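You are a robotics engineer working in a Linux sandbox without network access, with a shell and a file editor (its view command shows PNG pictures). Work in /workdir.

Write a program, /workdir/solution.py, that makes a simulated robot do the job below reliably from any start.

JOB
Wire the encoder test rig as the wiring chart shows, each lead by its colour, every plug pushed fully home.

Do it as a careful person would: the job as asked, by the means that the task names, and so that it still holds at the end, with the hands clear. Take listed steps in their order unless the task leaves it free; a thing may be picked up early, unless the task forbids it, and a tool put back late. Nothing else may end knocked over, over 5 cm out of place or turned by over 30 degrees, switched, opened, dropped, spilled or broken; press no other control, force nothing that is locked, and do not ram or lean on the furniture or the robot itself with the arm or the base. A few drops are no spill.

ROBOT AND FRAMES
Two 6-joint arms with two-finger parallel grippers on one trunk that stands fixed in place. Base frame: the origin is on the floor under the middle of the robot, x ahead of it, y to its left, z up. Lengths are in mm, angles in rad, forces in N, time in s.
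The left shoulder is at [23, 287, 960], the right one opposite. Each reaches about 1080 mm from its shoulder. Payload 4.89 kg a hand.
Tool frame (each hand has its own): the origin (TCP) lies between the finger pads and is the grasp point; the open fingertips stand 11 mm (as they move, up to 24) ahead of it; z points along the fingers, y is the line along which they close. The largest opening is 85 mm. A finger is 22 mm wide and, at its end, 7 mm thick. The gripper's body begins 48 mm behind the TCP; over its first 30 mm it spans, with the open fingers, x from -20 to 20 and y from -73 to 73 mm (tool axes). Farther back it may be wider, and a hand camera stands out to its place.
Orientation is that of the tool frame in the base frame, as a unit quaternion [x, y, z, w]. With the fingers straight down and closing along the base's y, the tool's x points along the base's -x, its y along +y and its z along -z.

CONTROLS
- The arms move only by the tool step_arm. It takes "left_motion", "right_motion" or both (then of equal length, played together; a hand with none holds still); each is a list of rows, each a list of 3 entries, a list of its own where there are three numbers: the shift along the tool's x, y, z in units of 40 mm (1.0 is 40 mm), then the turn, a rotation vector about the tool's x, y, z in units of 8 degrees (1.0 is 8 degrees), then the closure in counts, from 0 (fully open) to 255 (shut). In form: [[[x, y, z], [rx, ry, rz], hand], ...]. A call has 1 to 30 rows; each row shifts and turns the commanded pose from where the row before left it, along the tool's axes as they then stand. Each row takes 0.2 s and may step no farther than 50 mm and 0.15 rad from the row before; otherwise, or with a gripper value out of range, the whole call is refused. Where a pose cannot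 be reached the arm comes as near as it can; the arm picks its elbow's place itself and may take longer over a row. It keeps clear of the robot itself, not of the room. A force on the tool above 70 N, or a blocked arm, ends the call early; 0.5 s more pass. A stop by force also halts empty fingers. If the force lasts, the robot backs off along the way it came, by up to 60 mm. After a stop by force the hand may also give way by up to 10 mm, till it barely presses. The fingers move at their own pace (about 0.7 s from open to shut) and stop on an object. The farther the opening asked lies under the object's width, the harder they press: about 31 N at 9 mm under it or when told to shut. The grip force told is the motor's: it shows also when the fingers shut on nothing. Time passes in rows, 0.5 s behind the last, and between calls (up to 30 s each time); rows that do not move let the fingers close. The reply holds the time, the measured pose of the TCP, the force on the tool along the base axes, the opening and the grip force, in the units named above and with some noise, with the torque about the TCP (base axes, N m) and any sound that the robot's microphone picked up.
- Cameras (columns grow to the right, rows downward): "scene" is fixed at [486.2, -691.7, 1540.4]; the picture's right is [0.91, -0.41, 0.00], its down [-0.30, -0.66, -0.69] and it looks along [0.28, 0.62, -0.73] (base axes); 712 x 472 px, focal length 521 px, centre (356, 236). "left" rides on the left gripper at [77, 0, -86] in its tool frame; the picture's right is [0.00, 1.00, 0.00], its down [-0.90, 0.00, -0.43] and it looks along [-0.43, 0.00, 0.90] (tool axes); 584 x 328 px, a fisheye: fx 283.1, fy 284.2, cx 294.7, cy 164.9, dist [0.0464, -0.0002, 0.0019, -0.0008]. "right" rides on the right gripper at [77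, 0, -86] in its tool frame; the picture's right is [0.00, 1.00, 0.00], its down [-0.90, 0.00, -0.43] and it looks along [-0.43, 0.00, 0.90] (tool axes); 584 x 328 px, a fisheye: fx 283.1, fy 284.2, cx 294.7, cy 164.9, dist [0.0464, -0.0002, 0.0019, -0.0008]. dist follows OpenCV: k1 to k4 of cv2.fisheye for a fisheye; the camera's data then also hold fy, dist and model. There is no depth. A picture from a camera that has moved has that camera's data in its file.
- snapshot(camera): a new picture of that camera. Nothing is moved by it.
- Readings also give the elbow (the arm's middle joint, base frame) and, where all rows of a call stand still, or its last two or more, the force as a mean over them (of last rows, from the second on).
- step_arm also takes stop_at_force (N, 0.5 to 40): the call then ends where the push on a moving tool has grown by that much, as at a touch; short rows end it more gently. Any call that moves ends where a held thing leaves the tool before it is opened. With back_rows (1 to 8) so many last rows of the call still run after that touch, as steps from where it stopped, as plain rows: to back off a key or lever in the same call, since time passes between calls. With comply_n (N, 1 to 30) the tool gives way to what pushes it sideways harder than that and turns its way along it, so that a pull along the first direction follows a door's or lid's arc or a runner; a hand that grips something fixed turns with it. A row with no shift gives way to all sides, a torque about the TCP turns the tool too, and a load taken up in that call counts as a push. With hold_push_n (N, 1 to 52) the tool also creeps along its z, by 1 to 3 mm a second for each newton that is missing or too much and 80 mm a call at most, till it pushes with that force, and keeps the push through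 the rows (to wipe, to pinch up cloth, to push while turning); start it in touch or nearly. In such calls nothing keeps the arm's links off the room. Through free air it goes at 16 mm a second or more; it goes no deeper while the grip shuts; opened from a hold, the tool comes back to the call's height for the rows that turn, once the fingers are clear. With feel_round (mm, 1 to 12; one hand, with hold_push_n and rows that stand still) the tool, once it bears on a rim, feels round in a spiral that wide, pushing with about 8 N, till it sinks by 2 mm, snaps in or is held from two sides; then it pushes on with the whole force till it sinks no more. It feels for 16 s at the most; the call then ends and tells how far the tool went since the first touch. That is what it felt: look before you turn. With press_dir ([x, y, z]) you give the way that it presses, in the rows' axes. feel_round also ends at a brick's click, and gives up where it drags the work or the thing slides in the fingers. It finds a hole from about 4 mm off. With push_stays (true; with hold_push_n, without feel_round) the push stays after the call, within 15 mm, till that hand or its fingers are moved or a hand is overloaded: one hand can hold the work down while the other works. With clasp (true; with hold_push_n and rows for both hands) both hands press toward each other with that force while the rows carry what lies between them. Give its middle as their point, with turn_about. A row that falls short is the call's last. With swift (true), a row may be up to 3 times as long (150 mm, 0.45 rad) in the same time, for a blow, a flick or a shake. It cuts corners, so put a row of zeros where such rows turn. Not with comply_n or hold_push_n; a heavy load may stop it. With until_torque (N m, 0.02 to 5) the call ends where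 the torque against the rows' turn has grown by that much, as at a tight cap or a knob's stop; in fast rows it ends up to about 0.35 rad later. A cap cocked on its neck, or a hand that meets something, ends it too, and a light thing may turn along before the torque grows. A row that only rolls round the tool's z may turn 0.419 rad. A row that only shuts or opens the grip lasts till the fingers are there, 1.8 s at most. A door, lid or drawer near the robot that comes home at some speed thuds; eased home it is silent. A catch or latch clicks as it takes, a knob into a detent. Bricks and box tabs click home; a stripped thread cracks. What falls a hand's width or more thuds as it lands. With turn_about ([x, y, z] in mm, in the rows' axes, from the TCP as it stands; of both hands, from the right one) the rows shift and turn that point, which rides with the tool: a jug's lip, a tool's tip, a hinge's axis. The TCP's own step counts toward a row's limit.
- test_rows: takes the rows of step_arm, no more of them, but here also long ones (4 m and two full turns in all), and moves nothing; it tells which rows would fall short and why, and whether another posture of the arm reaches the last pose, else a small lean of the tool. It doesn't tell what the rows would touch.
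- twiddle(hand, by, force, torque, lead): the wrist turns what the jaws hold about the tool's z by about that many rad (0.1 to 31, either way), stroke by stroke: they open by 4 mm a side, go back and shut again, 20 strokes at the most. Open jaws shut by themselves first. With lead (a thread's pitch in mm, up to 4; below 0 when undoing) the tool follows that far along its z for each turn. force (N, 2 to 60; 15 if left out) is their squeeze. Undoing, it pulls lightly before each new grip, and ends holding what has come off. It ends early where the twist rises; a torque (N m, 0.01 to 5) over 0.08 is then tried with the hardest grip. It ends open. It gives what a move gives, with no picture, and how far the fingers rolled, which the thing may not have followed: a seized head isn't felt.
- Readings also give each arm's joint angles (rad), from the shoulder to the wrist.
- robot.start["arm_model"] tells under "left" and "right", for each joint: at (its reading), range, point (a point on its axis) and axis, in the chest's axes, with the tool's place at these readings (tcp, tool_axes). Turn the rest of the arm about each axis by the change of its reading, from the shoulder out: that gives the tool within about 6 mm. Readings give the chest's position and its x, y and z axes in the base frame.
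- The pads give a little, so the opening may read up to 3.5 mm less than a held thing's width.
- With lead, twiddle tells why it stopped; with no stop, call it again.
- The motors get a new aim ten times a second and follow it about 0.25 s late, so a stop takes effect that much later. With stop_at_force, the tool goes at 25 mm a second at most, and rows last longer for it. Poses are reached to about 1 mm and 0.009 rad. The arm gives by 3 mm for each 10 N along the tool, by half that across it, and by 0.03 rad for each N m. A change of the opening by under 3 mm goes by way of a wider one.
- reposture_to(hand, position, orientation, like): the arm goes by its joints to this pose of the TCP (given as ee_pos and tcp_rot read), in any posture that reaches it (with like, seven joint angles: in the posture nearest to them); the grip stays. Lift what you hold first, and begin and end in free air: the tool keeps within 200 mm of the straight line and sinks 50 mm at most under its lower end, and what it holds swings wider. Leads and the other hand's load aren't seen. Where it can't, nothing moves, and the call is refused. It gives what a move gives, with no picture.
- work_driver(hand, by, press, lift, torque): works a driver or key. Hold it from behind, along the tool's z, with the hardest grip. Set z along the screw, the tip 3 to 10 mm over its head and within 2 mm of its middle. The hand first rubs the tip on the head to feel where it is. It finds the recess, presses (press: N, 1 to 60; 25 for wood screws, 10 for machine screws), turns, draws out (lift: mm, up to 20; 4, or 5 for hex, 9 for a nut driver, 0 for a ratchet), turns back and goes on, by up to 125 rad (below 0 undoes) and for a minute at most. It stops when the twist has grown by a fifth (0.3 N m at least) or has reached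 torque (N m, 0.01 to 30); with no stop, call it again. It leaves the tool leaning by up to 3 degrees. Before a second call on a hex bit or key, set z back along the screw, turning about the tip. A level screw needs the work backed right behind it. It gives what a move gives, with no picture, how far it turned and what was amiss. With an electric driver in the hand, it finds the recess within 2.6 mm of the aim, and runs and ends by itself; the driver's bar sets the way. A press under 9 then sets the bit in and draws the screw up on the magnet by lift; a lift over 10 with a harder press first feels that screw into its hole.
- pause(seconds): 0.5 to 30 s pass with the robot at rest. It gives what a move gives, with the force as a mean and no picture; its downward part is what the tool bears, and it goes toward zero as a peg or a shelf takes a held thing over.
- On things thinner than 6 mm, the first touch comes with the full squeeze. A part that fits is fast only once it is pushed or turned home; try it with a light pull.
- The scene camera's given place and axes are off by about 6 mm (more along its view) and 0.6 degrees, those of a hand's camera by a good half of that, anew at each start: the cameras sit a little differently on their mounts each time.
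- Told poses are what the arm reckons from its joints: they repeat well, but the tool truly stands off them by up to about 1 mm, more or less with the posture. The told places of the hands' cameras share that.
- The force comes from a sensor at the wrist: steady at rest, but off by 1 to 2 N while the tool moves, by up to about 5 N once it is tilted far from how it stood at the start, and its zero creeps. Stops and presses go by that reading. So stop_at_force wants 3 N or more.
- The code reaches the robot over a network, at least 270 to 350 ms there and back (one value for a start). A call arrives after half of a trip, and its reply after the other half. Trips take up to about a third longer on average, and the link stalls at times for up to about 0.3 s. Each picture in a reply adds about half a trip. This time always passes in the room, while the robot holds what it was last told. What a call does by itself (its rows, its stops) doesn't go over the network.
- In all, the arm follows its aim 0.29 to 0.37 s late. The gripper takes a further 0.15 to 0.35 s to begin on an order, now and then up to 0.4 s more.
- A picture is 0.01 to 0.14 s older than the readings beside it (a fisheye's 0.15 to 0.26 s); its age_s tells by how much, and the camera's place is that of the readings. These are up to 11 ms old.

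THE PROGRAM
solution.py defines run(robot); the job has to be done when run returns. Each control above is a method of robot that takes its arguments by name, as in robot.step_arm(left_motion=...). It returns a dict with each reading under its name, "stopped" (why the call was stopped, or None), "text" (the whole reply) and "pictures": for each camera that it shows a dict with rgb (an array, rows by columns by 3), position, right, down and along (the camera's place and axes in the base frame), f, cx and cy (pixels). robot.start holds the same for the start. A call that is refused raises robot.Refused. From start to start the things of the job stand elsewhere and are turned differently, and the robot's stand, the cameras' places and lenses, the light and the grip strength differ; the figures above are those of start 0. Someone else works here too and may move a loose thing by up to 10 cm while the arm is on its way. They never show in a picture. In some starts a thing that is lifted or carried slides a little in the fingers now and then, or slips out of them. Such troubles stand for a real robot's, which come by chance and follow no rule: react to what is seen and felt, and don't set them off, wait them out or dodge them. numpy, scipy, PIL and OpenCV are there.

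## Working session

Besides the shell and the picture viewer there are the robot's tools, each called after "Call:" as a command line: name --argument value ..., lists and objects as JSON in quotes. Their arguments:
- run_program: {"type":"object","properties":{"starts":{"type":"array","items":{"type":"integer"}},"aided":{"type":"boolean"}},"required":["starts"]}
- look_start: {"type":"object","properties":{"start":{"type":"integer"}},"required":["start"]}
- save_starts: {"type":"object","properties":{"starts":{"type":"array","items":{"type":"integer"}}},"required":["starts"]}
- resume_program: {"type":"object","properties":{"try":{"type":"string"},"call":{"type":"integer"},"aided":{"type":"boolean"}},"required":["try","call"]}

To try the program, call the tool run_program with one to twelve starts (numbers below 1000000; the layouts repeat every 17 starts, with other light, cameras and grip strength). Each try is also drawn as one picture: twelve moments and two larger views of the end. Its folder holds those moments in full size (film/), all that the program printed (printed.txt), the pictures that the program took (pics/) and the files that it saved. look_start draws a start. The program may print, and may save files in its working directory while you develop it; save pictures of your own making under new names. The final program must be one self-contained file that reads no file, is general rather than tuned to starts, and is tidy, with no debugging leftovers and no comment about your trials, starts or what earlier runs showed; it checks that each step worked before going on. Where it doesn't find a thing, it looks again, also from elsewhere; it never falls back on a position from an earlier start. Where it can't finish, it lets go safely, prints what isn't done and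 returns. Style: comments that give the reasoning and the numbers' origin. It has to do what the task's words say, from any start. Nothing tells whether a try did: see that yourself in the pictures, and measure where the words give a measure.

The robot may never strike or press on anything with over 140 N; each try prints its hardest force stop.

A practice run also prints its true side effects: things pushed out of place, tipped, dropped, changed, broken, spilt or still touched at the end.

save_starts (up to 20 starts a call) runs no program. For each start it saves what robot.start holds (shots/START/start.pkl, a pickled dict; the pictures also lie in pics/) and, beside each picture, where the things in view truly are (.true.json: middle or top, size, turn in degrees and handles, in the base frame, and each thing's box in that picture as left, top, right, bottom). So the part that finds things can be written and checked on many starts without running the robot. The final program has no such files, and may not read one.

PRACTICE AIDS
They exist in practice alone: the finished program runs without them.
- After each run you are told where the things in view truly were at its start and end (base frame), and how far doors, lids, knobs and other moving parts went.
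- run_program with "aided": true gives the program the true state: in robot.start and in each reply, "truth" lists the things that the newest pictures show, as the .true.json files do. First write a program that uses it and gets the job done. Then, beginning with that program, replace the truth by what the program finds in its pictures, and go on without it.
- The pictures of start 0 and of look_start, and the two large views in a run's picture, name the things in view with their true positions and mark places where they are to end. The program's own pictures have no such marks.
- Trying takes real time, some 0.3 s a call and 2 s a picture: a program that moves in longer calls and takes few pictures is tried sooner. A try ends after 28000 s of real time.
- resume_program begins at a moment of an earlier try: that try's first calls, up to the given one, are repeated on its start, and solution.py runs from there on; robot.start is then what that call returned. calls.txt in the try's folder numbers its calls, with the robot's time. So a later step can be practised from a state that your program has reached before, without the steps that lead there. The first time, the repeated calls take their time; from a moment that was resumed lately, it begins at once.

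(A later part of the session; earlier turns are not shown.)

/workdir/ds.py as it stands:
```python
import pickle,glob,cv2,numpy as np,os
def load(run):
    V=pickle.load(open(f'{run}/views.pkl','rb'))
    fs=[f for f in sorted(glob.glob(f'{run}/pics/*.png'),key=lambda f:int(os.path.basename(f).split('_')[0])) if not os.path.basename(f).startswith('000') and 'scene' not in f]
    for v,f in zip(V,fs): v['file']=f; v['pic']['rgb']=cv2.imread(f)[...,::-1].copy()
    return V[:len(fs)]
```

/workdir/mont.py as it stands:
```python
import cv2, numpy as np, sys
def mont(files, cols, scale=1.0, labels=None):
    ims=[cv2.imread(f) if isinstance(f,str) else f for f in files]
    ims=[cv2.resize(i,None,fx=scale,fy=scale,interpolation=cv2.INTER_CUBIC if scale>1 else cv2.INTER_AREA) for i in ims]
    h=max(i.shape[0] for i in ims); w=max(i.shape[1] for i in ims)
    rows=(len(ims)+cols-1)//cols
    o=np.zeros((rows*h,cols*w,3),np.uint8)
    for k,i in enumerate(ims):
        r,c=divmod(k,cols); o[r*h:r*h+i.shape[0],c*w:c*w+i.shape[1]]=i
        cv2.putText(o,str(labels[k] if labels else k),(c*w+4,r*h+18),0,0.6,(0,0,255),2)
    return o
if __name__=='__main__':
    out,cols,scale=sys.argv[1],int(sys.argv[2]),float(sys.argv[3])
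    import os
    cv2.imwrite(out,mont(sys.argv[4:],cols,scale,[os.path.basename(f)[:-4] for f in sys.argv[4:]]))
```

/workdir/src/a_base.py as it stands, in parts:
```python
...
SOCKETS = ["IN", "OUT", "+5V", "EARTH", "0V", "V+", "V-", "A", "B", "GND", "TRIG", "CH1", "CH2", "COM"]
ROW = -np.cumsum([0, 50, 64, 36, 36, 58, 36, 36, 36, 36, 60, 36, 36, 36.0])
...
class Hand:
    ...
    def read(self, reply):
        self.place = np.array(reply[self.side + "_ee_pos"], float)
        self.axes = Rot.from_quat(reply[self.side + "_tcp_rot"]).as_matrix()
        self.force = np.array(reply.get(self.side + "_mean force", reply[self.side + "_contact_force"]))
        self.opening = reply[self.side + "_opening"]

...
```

Call:
run_program --starts '[1702,1704,1708,1709,1710,1712,1713,1716]' --aided true

```text
start 1702: the program ran to its end; ended at 155 s after 100 calls; force stops 0; side effects: none; picture: runs/010_start1702/film.png
truly, at the start (base frame, mm): yellow test lead middle [589.0, 245.0, 742.0]; yellow test plug middle [662.0, 324.0, 746.0], turned -66.0 degrees; yellow test plug middle [697.0, 247.0, 746.0], turned -66.0 degrees; red test lead middle [628.0, 53.0, 742.0]; red test plug middle [706.0, 117.0, 746.0], turned -82.0 degrees; red test plug middle [740.0, 36.0, 746.0], turned -77.0 degrees; green test lead middle [615.0, 41.0, 743.0]; green test plug middle [715.0, 83.0, 746.0], turned -86.0 degrees; green test plug middle [713.0, -1.0, 746.0], turned -91.0 degrees; black test lead middle [632.0, -52.0, 742.0]; black test plug middle [739.0, -47.0, 746.0], turned -110.0 degrees; black test plug middle [710.0, -126.0, 746.0], turned -110.0 degrees; white test lead middle [616.0, -269.0, 742.0]; white test plug middle [691.0, -192.0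, 746.0], turned -67.0 degrees; white test plug middle [724.0, -270.0, 746.0], turned -67.0 degrees; blue test lead middle [570.0, -318.0, 744.0]
truly, at the end (base frame, mm): yellow test lead middle [589.0, 245.0, 742.0]; yellow test plug middle [662.0, 324.0, 746.0], turned -66.0 degrees; yellow test plug middle [697.0, 247.0, 746.0], turned -66.0 degrees; red test lead middle [628.0, 53.0, 742.0]; red test plug middle [706.0, 117.0, 746.0], turned -82.0 degrees; red test plug middle [740.0, 36.0, 746.0], turned -77.0 degrees; green test lead middle [615.0, 41.0, 743.0]; green test plug middle [715.0, 83.0, 746.0], turned -86.0 degrees; green test plug middle [713.0, -1.0, 746.0], turned -91.0 degrees; black test lead middle [541.0, -90.0, 742.0]; black test plug middle [599.0, -31.0, 746.0], turned -90.0 degrees; black test plug middle [670.0, -111.0, 746.0], turned -89.0 degrees; white test lead middle [583.0, -284.0, 743.0]; white test plug middle [581.0, -179.0, 746.0], turned -48.0 degrees; white test plug middle [723.0, -270.0, 746.0], turned -68.0 degrees; blue test lead middle [569.0, -319.0, 744.0]

start 1704: the program ran to its end; ended at 155 s after 100 calls; force stops 0; side effects: none; picture: runs/010_start1704/film.png
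truly, at the start (base frame, mm): yellow test lead middle [707.0, 249.0, 742.0]; yellow test plug middle [783.0, 325.0, 746.0], turned -68.0 degrees; yellow test plug middle [814.0, 246.0, 746.0], turned -68.0 degrees; red test lead middle [598.0, 136.0, 742.0]; red test plug middle [705.0, 129.0, 746.0], turned -117.0 degrees; red test plug middle [667.0, 54.0, 746.0], turned -117.0 degrees; green test lead middle [646.0, 16.0, 744.0]; green test plug middle [738.0, 49.0, 746.0], turned -86.0 degrees; green test plug middle [744.0, -34.0, 746.0], turned -86.0 degrees; black test lead middle [659.0, -99.0, 742.0]; black test plug middle [764.0, -119.0, 746.0], turned -124.0 degrees; black test plug middle [718.0, -188.0, 746.0], turned -124.0 degrees; white test lead middle [699.0, -246.0, 742.0]; white test plug middle [798.0, -204.0, 746.0], turned -90.0 degrees; white test plug middle [797.0, -288.0, 746.0], turned -90.0 degrees; blue test lead middle [766.0, -472.0, 742.0]
truly, at the end (base frame, mm): yellow test lead middle [707.0, 249.0, 742.0]; yellow test plug middle [783.0, 325.0, 746.0], turned -68.0 degrees; yellow test plug middle [814.0, 246.0, 746.0], turned -68.0 degrees; red test lead middle [598.0, 136.0, 742.0]; red test plug middle [705.0, 129.0, 746.0], turned -117.0 degrees; red test plug middle [667.0, 54.0, 746.0], turned -117.0 degrees; green test lead middle [646.0, 16.0, 744.0]; green test plug middle [738.0, 49.0, 746.0], turned -86.0 degrees; green test plug middle [744.0, -34.0, 746.0], turned -86.0 degrees; black test lead middle [573.0, -139.0, 742.0]; black test plug middle [641.0, -111.0, 746.0], turned -110.0 degrees; black test plug middle [695.0, -176.0, 746.0], turned -97.0 degrees; white test lead middle [607.0, -276.0, 742.0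]; white test plug middle [640.0, -193.0, 746.0], turned -71.0 degrees; white test plug middle [743.0, -280.0, 746.0], turned -83.0 degrees; blue test lead middle [766.0, -472.0, 742.0]

start 1708: the program ran to its end; ended at 156 s after 100 calls; force stops 0; side effects: none; picture: runs/010_start1708/film.png
truly, at the start (base frame, mm): yellow test lead middle [661.0, 174.0, 742.0]; yellow test plug middle [762.0, 210.0, 746.0], turned -93.0 degrees; yellow test plug middle [757.0, 126.0, 746.0], turned -93.0 degrees; red test lead middle [597.0, 59.0, 743.0]; red test plug middle [701.0, 83.0, 746.0], turned -100.0 degrees; red test plug middle [687.0, 0.0, 747.0], turned -101.0 degrees; green test lead middle [681.0, 19.0, 742.0]; green test plug middle [787.0, 37.0, 746.0], turned -103.0 degrees; green test plug middle [768.0, -44.0, 746.0], turned -103.0 degrees; black test lead middle [685.0, -153.0, 742.0]; black test plug middle [777.0, -98.0, 746.0], turned -82.0 degrees; black test plug middle [789.0, -181.0, 746.0], turned -82.0 degrees; white test lead middle [663.0, -271.0, 742.0]; white test plug middle [768.0, -253.0, 746.0], turned -103.0 degrees; white test plug middle [749.0, -335.0, 746.0], turned -103.0 degrees; blue test lead middle [625.0, -397.0, 742.0]
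truly, at the end (base frame, mm): yellow test lead middle [661.0, 174.0, 742.0]; yellow test plug middle [762.0, 210.0, 746.0], turned -93.0 degrees; yellow test plug middle [757.0, 126.0, 746.0], turned -93.0 degrees; red test lead middle [597.0, 59.0, 743.0]; red test plug middle [701.0, 83.0, 746.0], turned -100.0 degrees; red test plug middle [687.0, 0.0, 747.0], turned -101.0 degrees; green test lead middle [681.0, 19.0, 742.0]; green test plug middle [787.0, 37.0, 746.0], turned -103.0 degrees; green test plug middle [768.0, -44.0, 746.0], turned -103.0 degrees; black test lead middle [603.0, -175.0, 742.0]; black test plug middle [633.0, -88.0, 746.0], turned -66.0 degrees; black test plug middle [739.0, -175.0, 746.0], turned -80.0 degrees; white test lead middle [587.0, -306.0, 742.0]; white test plug middle [638.0, -236.0, 746.0], turned -83.0 degrees; white test plug middle [719.0, -325.0, 746.0], turned -89.0 degrees; blue test lead middle [625.0, -397.0, 742.0]

start 1709: the program ran to its end; ended at 147 s after 100 calls; force stops 0; side effects: none; picture: runs/010_start1709/film.png
truly, at the start (base frame, mm): yellow test lead middle [636.0, 386.0, 742.0]; yellow test plug middle [743.0, 378.0, 746.0], turned -118.0 degrees; yellow test plug middle [704.0, 303.0, 746.0], turned -118.0 degrees; red test lead middle [637.0, 227.0, 742.0]; red test plug middle [744.0, 226.0, 746.0], turned -114.0 degrees; red test plug middle [710.0, 149.0, 746.0], turned -114.0 degrees; green test lead middle [587.0, 65.0, 742.0]; green test plug middle [692.0, 86.0, 746.0], turned -102.0 degrees; green test plug middle [675.0, 3.0, 746.0], turned -102.0 degrees; black test lead middle [640.0, -210.0, 742.0]; black test plug middle [715.0, -144.0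, 746.0], turned -74.0 degrees; black test plug middle [738.0, -224.0, 746.0], turned -74.0 degrees; white test lead middle [515.0, -113.0, 742.0]; white test plug middle [622.0, -113.0, 746.0], turned -113.0 degrees; white test plug middle [589.0, -190.0, 746.0], turned -113.0 degrees; blue test lead middle [561.0, -368.0, 742.0]
truly, at the end (base frame, mm): yellow test lead middle [636.0, 386.0, 742.0]; yellow test plug middle [743.0, 378.0, 746.0], turned -118.0 degrees; yellow test plug middle [704.0, 303.0, 746.0], turned -118.0 degrees; red test lead middle [637.0, 227.0, 742.0]; red test plug middle [744.0, 226.0, 746.0], turned -114.0 degrees; red test plug middle [710.0, 149.0, 746.0], turned -114.0 degrees; green test lead middle [587.0, 65.0, 742.0]; green test plug middle [692.0, 86.0, 746.0], turned -102.0 degrees; green test plug middle [675.0, 3.0, 746.0], turned -102.0 degrees; black test lead middle [591.0, -225.0, 742.0]; black test plug middle [590.0, -133.0, 746.0], turned -49.0 degrees; black test plug middle [736.0, -224.0, 746.0], turned -80.0 degrees; white test lead middle [474.0, -120.0, 723.0]; white test plug middle [581.0, -110.0, 746.0], turned -106.0 degrees; white test plug middle [525.0, -222.0, 750.0], turned -123.0 degrees; blue test lead middle [561.0, -368.0, 742.0]

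start 1710: the program ran to its end; ended at 155 s after 100 calls; force stops 0; side effects: none; picture: runs/010_start1710/film.png
truly, at the start (base frame, mm): yellow test lead middle [629.0, 342.0, 742.0]; yellow test plug middle [714.0, 407.0, 746.0], turned -76.0 degrees; yellow test plug middle [735.0, 325.0, 746.0], turned -76.0 degrees; red test lead middle [626.0, 104.0, 742.0]; red test plug middle [712.0, 168.0, 746.0], turned -76.0 degrees; red test plug middle [732.0, 87.0, 746.0], turned -76.0 degrees; green test lead middle [643.0, -31.0, 742.0]; green test plug middle [728.0, 36.0, 746.0], turned -76.0 degrees; green test plug middle [749.0, -45.0, 746.0], turned -76.0 degrees; black test lead middle [677.0, -41.0, 744.0]; black test plug middle [782.0, -4.0, 746.0], turned -97.0 degrees; black test plug middle [769.0, -88.0, 746.0], turned -88.0 degrees; white test lead middle [674.0, -187.0, 742.0]; white test plug middle [773.0, -146.0, 746.0], turned -90.0 degrees; white test plug middle [772.0, -230.0, 746.0], turned -90.0 degrees; blue test lead middle [667.0, -391.0, 742.0]
truly, at the end (base frame, mm): yellow test lead middle [629.0, 342.0, 742.0]; yellow test plug middle [714.0, 407.0, 746.0], turned -76.0 degrees; yellow test plug middle [735.0, 325.0, 746.0], turned -76.0 degrees; red test lead middle [626.0, 104.0, 742.0]; red test plug middle [712.0, 168.0, 746.0], turned -76.0 degrees; red test plug middle [732.0, 87.0, 746.0], turned -76.0 degrees; green test lead middle [643.0, -34.0, 743.0]; green test plug middle [725.0, 36.0, 746.0], turned -74.0 degrees; green test plug middle [749.0, -45.0, 746.0], turned -74.0 degrees; black test lead middle [583.0, -68.0, 742.0]; black test plug middle [632.0, -7.0, 746.0],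 turned -88.0 degrees; black test plug middle [716.0, -76.0, 746.0], turned -85.0 degrees; white test lead middle [598.0, -216.0, 742.0]; white test plug middle [632.0, -134.0, 746.0], turned -73.0 degrees; white test plug middle [734.0, -223.0, 746.0], turned -84.0 degrees; blue test lead middle [667.0, -391.0, 742.0]

start 1712: the program ran to its end; ended at 148 s after 100 calls; force stops 0; side effects: none; picture: runs/010_start1712/film.png
truly, at the start (base frame, mm): yellow test lead middle [625.0, 385.0, 742.0]; yellow test plug middle [725.0, 424.0, 746.0], turned -92.0 degrees; yellow test plug middle [722.0, 340.0, 746.0], turned -92.0 degrees; red test lead middle [588.0, 233.0, 742.0]; red test plug middle [681.0, 287.0, 746.0], turned -83.0 degrees; red test plug middle [691.0, 204.0, 746.0], turned -83.0 degrees; green test lead middle [616.0, 118.0, 744.0]; green test plug middle [707.0, 166.0, 746.0], turned -86.0 degrees; green test plug middle [722.0, 94.0, 746.0], turned -85.0 degrees; black test lead middle [668.0, 105.0, 742.0]; black test plug middle [774.0, 123.0, 746.0], turned -105.0 degrees; black test plug middle [753.0, 41.0, 746.0], turned -98.0 degrees; white test lead middle [559.0, -26.0, 741.0]; white test plug middle [660.0, 9.0, 746.0], turned -94.0 degrees; white test plug middle [655.0, -74.0, 746.0], turned -94.0 degrees; blue test lead middle [641.0, -311.0, 742.0]
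truly, at the end (base frame, mm): yellow test lead middle [625.0, 385.0, 742.0]; yellow test plug middle [725.0, 424.0, 746.0], turned -92.0 degrees; yellow test plug middle [722.0, 340.0, 746.0], turned -92.0 degrees; red test lead middle [588.0, 233.0, 742.0]; red test plug middle [681.0, 287.0, 746.0], turned -83.0 degrees; red test plug middle [691.0, 204.0, 746.0], turned -83.0 degrees; green test lead middle [616.0, 116.0, 743.0]; green test plug middle [707.0, 166.0, 746.0], turned -86.0 degrees; green test plug middle [721.0, 92.0, 746.0], turned -82.0 degrees; black test lead middle [585.0, 79.0, 742.0]; black test plug middle [640.0, 134.0, 746.0], turned -94.0 degrees; black test plug middle [716.0, 55.0, 746.0], turned -89.0 degrees; white test lead middle [548.0, -31.0, 740.0]; white test plug middle [638.0, 9.0, 746.0], turned -94.0 degrees; white test plug middle [655.0, -74.0, 746.0], turned -95.0 degrees; blue test lead middle [641.0, -311.0, 742.0]

start 1713: the program ran to its end; ended at 152 s after 95 calls; force stops 0; side effects: none; picture: runs/010_start1713/film.png
truly, at the start (base frame, mm): yellow test lead middle [559.0, 207.0, 741.0]; yellow test plug middle [664.0, 230.0, 746.0], turned -100.0 degrees; yellow test plug middle [648.0, 148.0, 746.0], turned -100.0 degrees; red test lead middle [662.0, 43.0, 742.0]; red test plug middle [728.0, 126.0, 746.0], turned -62.0 degrees; red test plug middle [769.0, 53.0, 746.0], turned -61.0 degrees; green test lead middle [661.0, -61.0, 742.0]; green test plug middle [769.0, -39.0, 746.0], turned -101.0 degrees; green test plug middle [748.0, -121.0, 746.0], turned -104.0 degrees; black test lead middle [687.0, -238.0, 743.0]; black test plug middle [765.0, -164.0, 746.0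], turned -69.0 degrees; black test plug middle [793.0, -243.0, 746.0], turned -70.0 degrees; white test lead middle [636.0, -286.0, 742.0]; white test plug middle [713.0, -212.0, 746.0], turned -68.0 degrees; white test plug middle [743.0, -290.0, 746.0], turned -69.0 degrees; blue test lead middle [685.0, -431.0, 742.0]
truly, at the end (base frame, mm): yellow test lead middle [559.0, 207.0, 741.0]; yellow test plug middle [664.0, 230.0, 746.0], turned -100.0 degrees; yellow test plug middle [648.0, 148.0, 746.0], turned -100.0 degrees; red test lead middle [662.0, 43.0, 742.0]; red test plug middle [728.0, 126.0, 746.0], turned -62.0 degrees; red test plug middle [769.0, 53.0, 746.0], turned -61.0 degrees; green test lead middle [661.0, -61.0, 742.0]; green test plug middle [769.0, -39.0, 746.0], turned -101.0 degrees; green test plug middle [748.0, -121.0, 746.0], turned -104.0 degrees; black test lead middle [616.0, -237.0, 743.0]; black test plug middle [695.0, -177.0, 746.0], turned -79.0 degrees; black test plug middle [728.0, -248.0, 746.0], turned -80.0 degrees; white test lead middle [612.0, -304.0, 743.0]; white test plug middle [634.0, -205.0, 746.0], turned -51.0 degrees; white test plug middle [743.0, -290.0, 746.0], turned -70.0 degrees; blue test lead middle [685.0, -431.0, 742.0]

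start 1716: the program ran to its end; ended at 145 s after 95 calls; force stops 0; side effects: none; picture: runs/010_start1716/film.png
truly, at the start (base frame, mm): yellow test lead middle [659.0, 442.0, 742.0]; yellow test plug middle [766.0, 433.0, 746.0], turned -118.0 degrees; yellow test plug middle [727.0, 359.0, 746.0], turned -118.0 degrees; red test lead middle [563.0, 156.0, 742.0]; red test plug middle [651.0, 218.0, 746.0], turned -78.0 degrees; red test plug middle [667.0, 139.0, 746.0], turned -75.0 degrees; green test lead middle [550.0, 104.0, 744.0]; green test plug middle [653.0, 86.0, 746.0], turned -122.0 degrees; green test plug middle [616.0, 18.0, 746.0], turned -125.0 degrees; black test lead middle [637.0, 48.0, 744.0]; black test plug middle [736.0, 102.0, 746.0], turned -117.0 degrees; black test plug middle [696.0, 29.0, 746.0], turned -118.0 degrees; white test lead middle [636.0, -93.0, 742.0]; white test plug middle [739.0, -64.0, 746.0], turned -97.0 degrees; white test plug middle [728.0, -147.0, 746.0], turned -97.0 degrees; blue test lead middle [581.0, -302.0, 742.0]
truly, at the end (base frame, mm): yellow test lead middle [659.0, 442.0, 742.0]; yellow test plug middle [766.0, 433.0, 746.0], turned -118.0 degrees; yellow test plug middle [727.0, 359.0, 746.0], turned -118.0 degrees; red test lead middle [563.0, 156.0, 742.0]; red test plug middle [651.0, 218.0, 746.0], turned -78.0 degrees; red test plug middle [667.0, 139.0, 746.0], turned -75.0 degrees; green test lead middle [550.0, 104.0, 744.0]; green test plug middle [653.0, 87.0, 746.0], turned -122.0 degrees; green test plug middle [616.0, 18.0, 746.0], turned -125.0 degrees; black test lead middle [637.0, 48.0, 744.0]; black test plug middle [735.0, 102.0, 746.0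], turned -118.0 degrees; black test plug middle [696.0, 29.0, 746.0], turned -118.0 degrees; white test lead middle [538.0, -120.0, 742.0]; white test plug middle [589.0, -53.0, 746.0], turned -83.0 degrees; white test plug middle [669.0, -134.0, 746.0], turned -86.0 degrees; blue test lead middle [581.0, -302.0, 742.0]
```

```bash
cd /workdir; grep -A3 TEST runs/010_start1702/log.txt | cut -c1-900; grep -h -A1 "touch [wb]" runs/010*/log.txt | cut -c1-150; grep -h calib runs/010*/log.txt; grep -h "view" runs/010_start1702/log.txt | tail -1
```

```text
TEST {'stopped': None, 'text': 'right hand would fall short: row 1 (row 1: joint 3 at its end (1 is at the shoulder); short by 163.0 mm and 0.14 rad; no clear posture reaches the last pose from here)', 'right hand would fall short': 'row 1 (row 1: joint 3 at its end (1 is at the shoulder); short by 163.0 mm and 0.14 rad; no clear posture reaches the last pose from here)', 'pictures': {}}
TEST {'stopped': None, 'text': 'right hand would fall short: row 1 (row 1: joint 6 at its end (1 is at the shoulder); short by 32.0 mm and 0.646 rad; another posture of the arm reaches the last pose)', 'right hand would fall short': 'row 1 (row 1: joint 6 at its end (1 is at the shoulder); short by 32.0 mm and 0.646 rad; another posture of the arm reaches the last pose)', 'pictures': {}}
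TEST {'stopped': None, 'text': 'right hand would fall short: row 1 (row 1: joint 6 at its end (1 is at the shoulder); short by 9.0 mm and 0.157 rad; another posture of the arm reaches the last pose)', 'right hand would fall short': 'row 1 (row 1: joint 6 at its end (1 is at the shoulder); short by 9.0 mm and 0.157 rad; another posture of the arm reaches the last pose)', 'pictures': {}}
TEST {'stopped': None, 'text': 'every row is in reach', 'every row is in reach': '', 'pictures': {}}
  go r [ 644. -188.  970.] err [ 0.3 -0.8  0.8] rot [ 4.  4. -0.] F [-1.12 -1.    0.82] open 83.6 t 117.9  
  view 33 top real 187
  go r [ 649.6 -209.6  778.3] err [-0.6 -0.9  0.3] rot [-0.  2.  1.] F [-1.6  0.   0.4] open 14.3 t 120.8  
touch white 0.15921012610397156
  go r [ 649.6 -209.6  765.1] err [-0.2 -0.6 -0.6] rot [-0.  2.  1.] F [-0.71 -1.23  0.73] open 2.9 t 125.6  
--
touch black -0.14078987389598296
  go r [696.7 -31.6 764.8] err [-0.4 -0.3 -0.6] rot [-2.  0. -1.] F [-0.05 -0.07  0.79] open 2.9 t 143.5  
--
touch white -0.2407898738960057
  go r [ 753.  -204.   764.5] err [ 1.2 -2.4 -0.5] rot [-4.  0. -2.] F [-0.05 -0.02  0.33] open 2.7 t 126.5  
--
touch black -0.14078987389598296
  go r [726.7 -93.8 764.6] err [ 1.7 -2.5 -0.6] rot [1. 2. 1.] F [-0.2   0.07 -0.08] open 2.7 t 144.1  
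--
touch white -0.2407898738960057
  go r [ 724.2 -242.9  764.8] err [ 0.8 -0.8 -0.6] rot [-0. -0. -8.] F [0.4  0.44 0.06] open 2.3 t 127.8  
--
touch black -0.14078987389609665
  go r [ 732.4 -104.3  764.9] err [ 1.5 -0.8 -0.6] rot [ -4.   2. -10.] F [ 0.07 -0.11  0.17] open 2.3 t 145.3  
--
touch white -1.640789873895983
  go r [580.6 -95.4 766.3] err [-1.9 -0.8  0.8] rot [-4.  1.  3.] F [-0.38  0.32  0.32] open 2.9 t 121.8  
--
touch black -1.0407898738959602
  go r [ 671.7 -156.4  766.3] err [-1.7 -0.5  1.4] rot [-2.  2.  4.] F [-0.53  0.44  0.93] open 1.3 t 137.3  
--
touch white 0.15921012610397156
  go r [ 728.  -146.   765.9] err [ 0.2 -0.2 -0.6] rot [-6. -2.  6.] F [ 0.62 -0.23  0.27] open 2.3 t 126.3  
--
touch black 0.15921012610397156
  go r [737.3   1.5 765.9] err [-0.6  0.1 -0.6] rot [-6.  0. 10.] F [ 0.42 -0.39  0.26] open 2.3 t 143.6  
--
touch white 0.15921012610408525
  go r [615.1  12.1 764.8] err [-1.  -0.  -0.6] rot [-2.  4.  4.] F [0.16 0.44 0.37] open 2.7 t 121.3  
--
touch black 0.15921012610408525
  go r [730.5 134.6 764.8] err [-1.6  0.4 -0.6] rot [-4.  3.  3.] F [ 0.51  0.06 -0.23] open 2.7 t 136.8  
--
touch white -0.040789873896073914
  go r [ 671.3 -228.9  764.9] err [-0.8 -1.5 -0.6] rot [-8. -2.  3.] F [0.55 0.15 0.43] open 2.7 t 133.5  
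--
touch black 11.759210126103994
  go r [ 650.8 -185.6  836.1] err [-1.3 -1.2 -0.6] rot [-6.  1.  4.] F [ 0.9 -0.1  0.1] open 14.1 t 149.3  
--
touch white 0.15921012610408525
  go r [694.3 -58.5 764.8] err [-2.6  0.9 -0.6] rot [4. 2. 8.] F [-0.2  -1.17  0.2 ] open 3.0 t 124.9  
--
touch black 3.2592101261039943
  go r [695.9 122.4 827.3] err [-4.3  1.4 -0.7] rot [ 2. -0. 11.] F [-0.6 -0.3  0.1] open 14.8 t 141.8  
calib [ -3.03   0.75  -2.82   3.28   3.68   2.71 789.82 -37.43 771.23  -2.92   2.43] 62 0.15
calib [  0.3    0.16  -4.81  -4.73   1.8   -1.25 790.61 -35.75 772.1   -0.03   0.31] 66 0.15
calib [ -1.63  -2.07  -6.37  -2.87   4.13  -3.63 840.67 -88.18 772.09  -3.31   1.96] 60 0.14
calib [  0.44   1.87  -3.21  -5.41   3.2    5.02 839.78 -85.25 771.69   1.19  -0.82] 64 0.14
calib [  1.29  -0.36   4.14  -2.13   0.08   2.53 839.29 -88.41 771.76  -2.65   0.53] 61 0.13
calib [  1.45  -1.25   2.34  -6.92   0.1    0.02 841.01 -86.35 772.08   1.55  -0.32] 66 0.14
calib [  1.51   2.22  -3.99  -0.63   2.39  -2.05 789.56 -37.31 771.98  -0.63   0.97] 60 0.13
calib [  1.24   5.78  -5.44  -3.78  -2.99   8.6  791.15 -36.91 775.92   3.73  -2.81] 63 0.21
calib [ -1.5    2.84  -9.47   2.1   -9.08  -1.59 839.65  12.91 771.14  -3.74   0.58] 61 0.15
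calib [ -2.57  -3.31   5.59  -4.81   2.44  -0.33 840.46  14.26 772.77  -1.74  -0.4 ] 65 0.11
calib [ -1.57   3.45  -2.05  -0.12   2.19  -0.64 839.91  61.2  771.25  -1.36   1.65] 61 0.13
calib [  0.6   -1.86   1.41   1.27  -3.23   3.55 839.82  64.18 771.5    1.49  -1.41] 68 0.12
calib [   1.72   -3.75   -2.01   -2.38    1.93   -1.74  839.41 -138.11  771.58   -2.5     2.14] 66 0.12
calib [   0.4    -0.8     0.08    3.28   -1.39   -5.24  840.81 -135.65  771.83    0.36   -1.17] 66 0.15
calib [ -1.88  -1.24  -0.52   2.72  -6.13   3.04 789.81  61.52 772.2   -0.93   0.84] 59 0.13
calib [ -0.97   2.03   0.85  -7.5    6.12   0.6  790.36  63.45 771.51   1.74  -1.3 ] 60 0.1
  view 39 top real 262
```

```bash
cd /workdir; cat > t6.py <<'E'
import ds,cv2,sys,glob
from mont import mont
ims=[];lab=[]
for r in sorted(glob.glob('runs/010*')):
    V=ds.load(r)
    t=[i for i,v in enumerate(V) if v['tag']=='top']
    for i in (t[0],t[2],t[-1]): ims.append(V[i]['file']); lab.append(r[-4:]+' %d'%i)
cv2.imwrite('v/a.png',mont(ims,3,0.9,lab))
E
python3 t6.py
```

```text
(no output)
```

View /workdir/v/a.png

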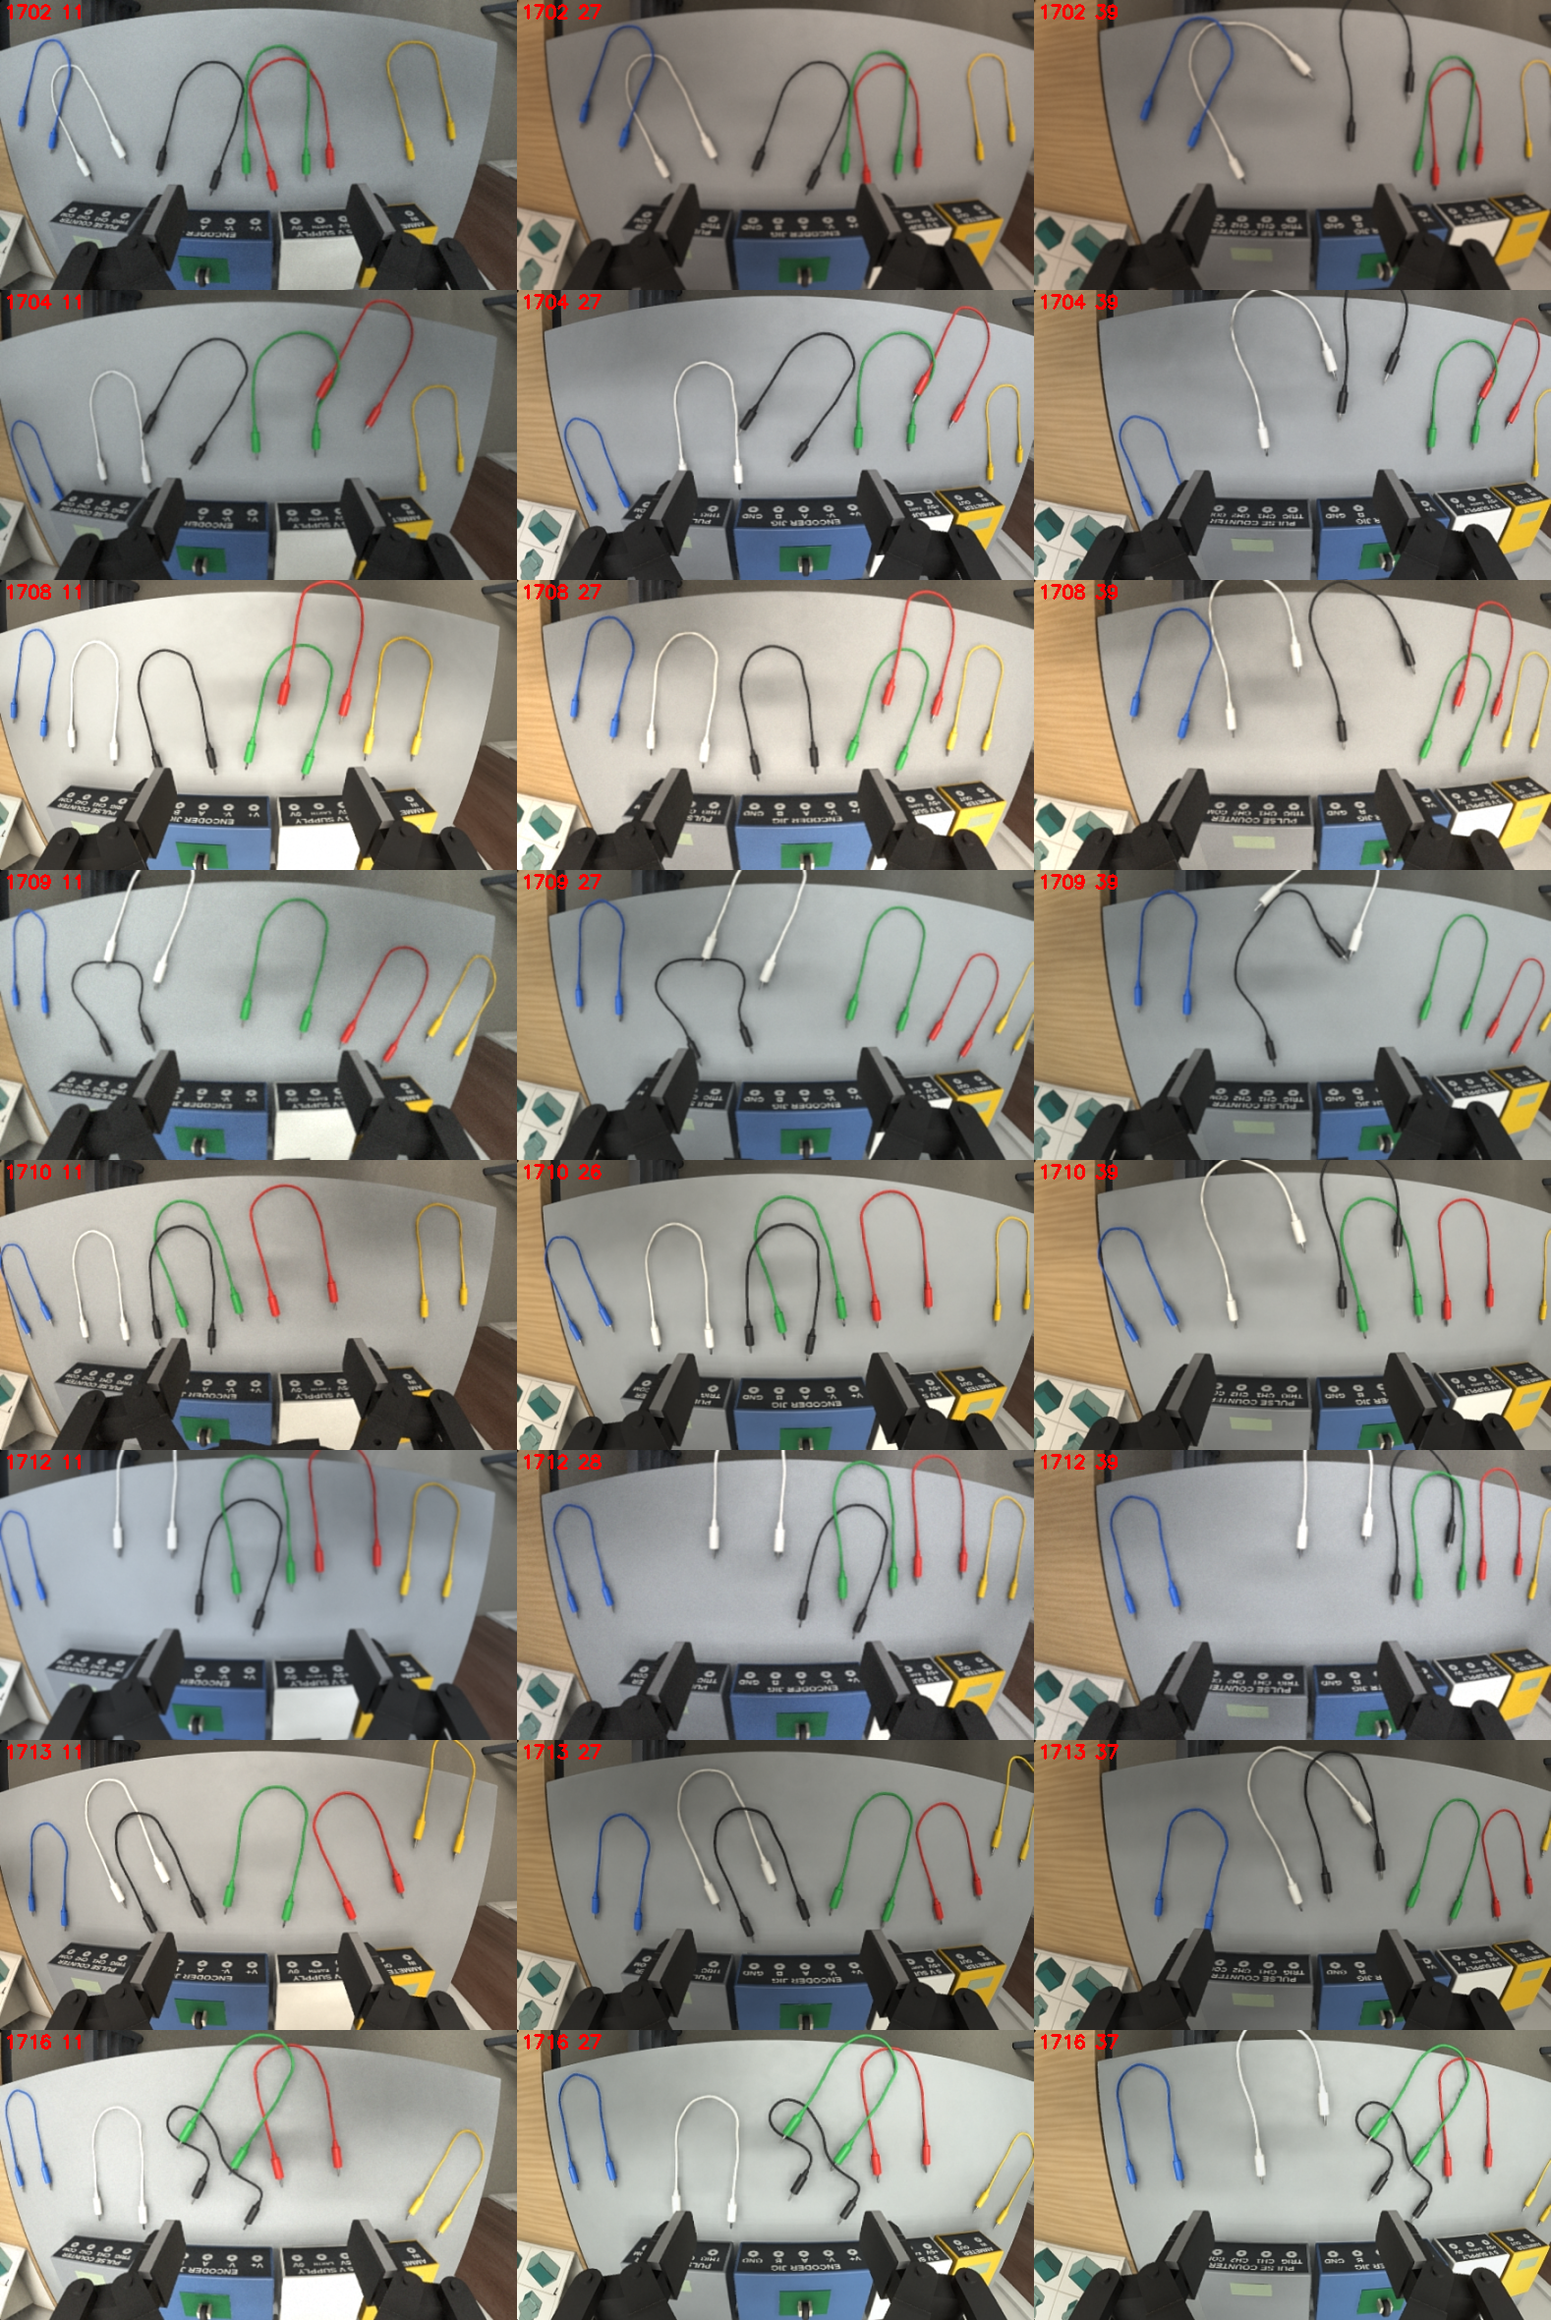

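```bash
cd /workdir; cat > t7.py <<'E'
import ds,glob,numpy as np,pickle
exec(open('src/a_base.py').read())
np.set_printoptions(suppress=True,precision=1,linewidth=200)
for r in sorted(glob.glob('runs/00[4-8]*/views.pkl')):
    V=pickle.load(open(r,'rb'))
    S={v['side']:v['sockets'] for v in V if v.get('sockets') is not None}
    if len(S)<2: continue
    seen={}
    for v in V:
        for t in v['truth'] or []:
            if 'plug' in t['name'] and abs(t['centre'][2]-772)<1.1 and t['centre'][0]>S['left'][:,0].mean()-18:
                j=np.abs(S['left'][:,1]-t['centre'][1]).argmin(); seen[j]=t['centre']
    print(r,S['left'].mean(0),S['right'].mean(0))
    print('   ',[(SOCKETS[j],seen[j][0],round(seen[j][1]-ROW[j],1)) for j in sorted(seen)])
print([ (t['name'],t['centre'],t.get('size')) for t in V[0]['truth']])
E
python3 t7.py
```

```text
runs/007_start0/views.pkl [889.6 -36.7 772. ] [890.  -36.  771.7]
    [('IN', 878.0, np.float64(-39.0)), ('OUT', 878.0, np.float64(-38.0)), ('+5V', 878.0, np.float64(-38.0)), ('0V', 877.0, np.float64(-38.0)), ('V+', 878.0, np.float64(-37.0)), ('V-', 878.0, np.float64(-37.0)), ('GND', 878.0, np.float64(-37.0)), ('CH1', 878.0, np.float64(-36.0)), ('COM', 878.0, np.float64(-36.0))]
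runs/007_start1/views.pkl [740.3  63.1 771.4] [739.6  63.8 771.4]
    [('IN', 726.0, np.float64(62.0)), ('+5V', 728.0, np.float64(62.0)), ('0V', 728.0, np.float64(62.0)), ('GND', 728.0, np.float64(63.0)), ('COM', 728.0, np.float64(64.0))]
runs/007_start3/views.pkl [ 890.6 -137.3  771.4] [ 890.1 -136.5  771.9]
    [('0V', 878.0, np.float64(-138.0)), ('GND', 878.0, np.float64(-137.0)), ('COM', 878.0, np.float64(-136.0))]
runs/007_start5/views.pkl [ 890.8 -136.9  771.5] [ 889.2 -136.2  772. ]
    [('IN', 878.0, np.float64(-138.0)), ('OUT', 878.0, np.float64(-138.0)), ('0V', 878.0, np.float64(-138.0)), ('V+', 879.0, np.float64(-137.0)), ('V-', 879.0, np.float64(-137.0)), ('GND', 879.0, np.float64(-137.0)), ('CH1', 879.0, np.float64(-136.0)), ('COM', 879.0, np.float64(-136.0))]
runs/008_start14/views.pkl [840.6  12.5 771.4] [840.8  14.1 772.1]
    [('OUT', 828.0, np.float64(12.0))]
runs/008_start15/views.pkl [890.  -88.6 771.1] [890.7 -85.5 771.8]
    [('OUT', 878.0, np.float64(-88.0))]
runs/008_start6/views.pkl [889.4 -38.6 771.8] [890.9 -36.  772.1]
    [('OUT', 878.0, np.float64(-38.0))]
runs/008_start7/views.pkl [890.6  12.4 771.5] [889.8  12.9 770.7]
    [('OUT', 878.0, np.float64(12.0)), ('GND', 878.0, np.float64(13.0))]
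[('yellow test lead', [730.0, 355.0, 742.0], None), ('yellow test plug', [829.0, 398.0, 746.0], [12.0, 12.0, 51.0]), ('yellow test plug', [830.0, 314.0, 746.0], [12.0, 12.0, 51.0]), ('red test lead', [720.0, 175.0, 742.0], None), ('red test plug', [790.0, 256.0, 746.0], [12.0, 12.0, 51.0]), ('red test plug', [827.0, 180.0, 746.0], [12.0, 12.0, 51.0]), ('green test lead', [726.0, 56.0, 743.0], None), ('green test plug', [813.0, 118.0, 746.0], [12.0, 12.0, 51.0]), ('green test plug', [831.0, 36.0, 746.0], [12.0, 12.0, 51.0]), ('black test lead', [740.0, 20.0, 742.0], None), ('black test plug', [830.0, 78.0, 746.0], [12.0, 12.0, 51.0]), ('black test plug', [845.0, -5.0, 746.0], [12.0, 12.0, 51.0]), ('white test lead', [722.0, -197.0, 742.0], None), ('white test plug', [819.0, -152.0, 746.0], [12.0, 12.0, 51.0]), ('white test plug', [822.0, -236.0, 746.0], [12.0, 12.0, 51.0]), ('blue test lead', [760.0, -338.0, 742.0], None)]
```

```bash
cd /workdir; cat > t6.py <<'E'
import ds,cv2,sys,glob
from mont import mont
ims=[];lab=[]
for r in sorted(glob.glob('runs/010*'))[2:6]:
    V=ds.load(r)
    for i,v in enumerate(V):
        if v['tag']=='chart': ims.append(v['file']); lab.append(r[-4:]+' %d'%i)
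V=ds.load('runs/010_start1708')
for t in ('gap','near white','near black','pinch white'):
    v=[v for v in V if v['tag']==t][0]; ims.append(v['file']); lab.append(t)
cv2.imwrite('v/a.png',mont(ims,2,1.3,lab))
E
python3 t6.py
```

```text
(no output)
```

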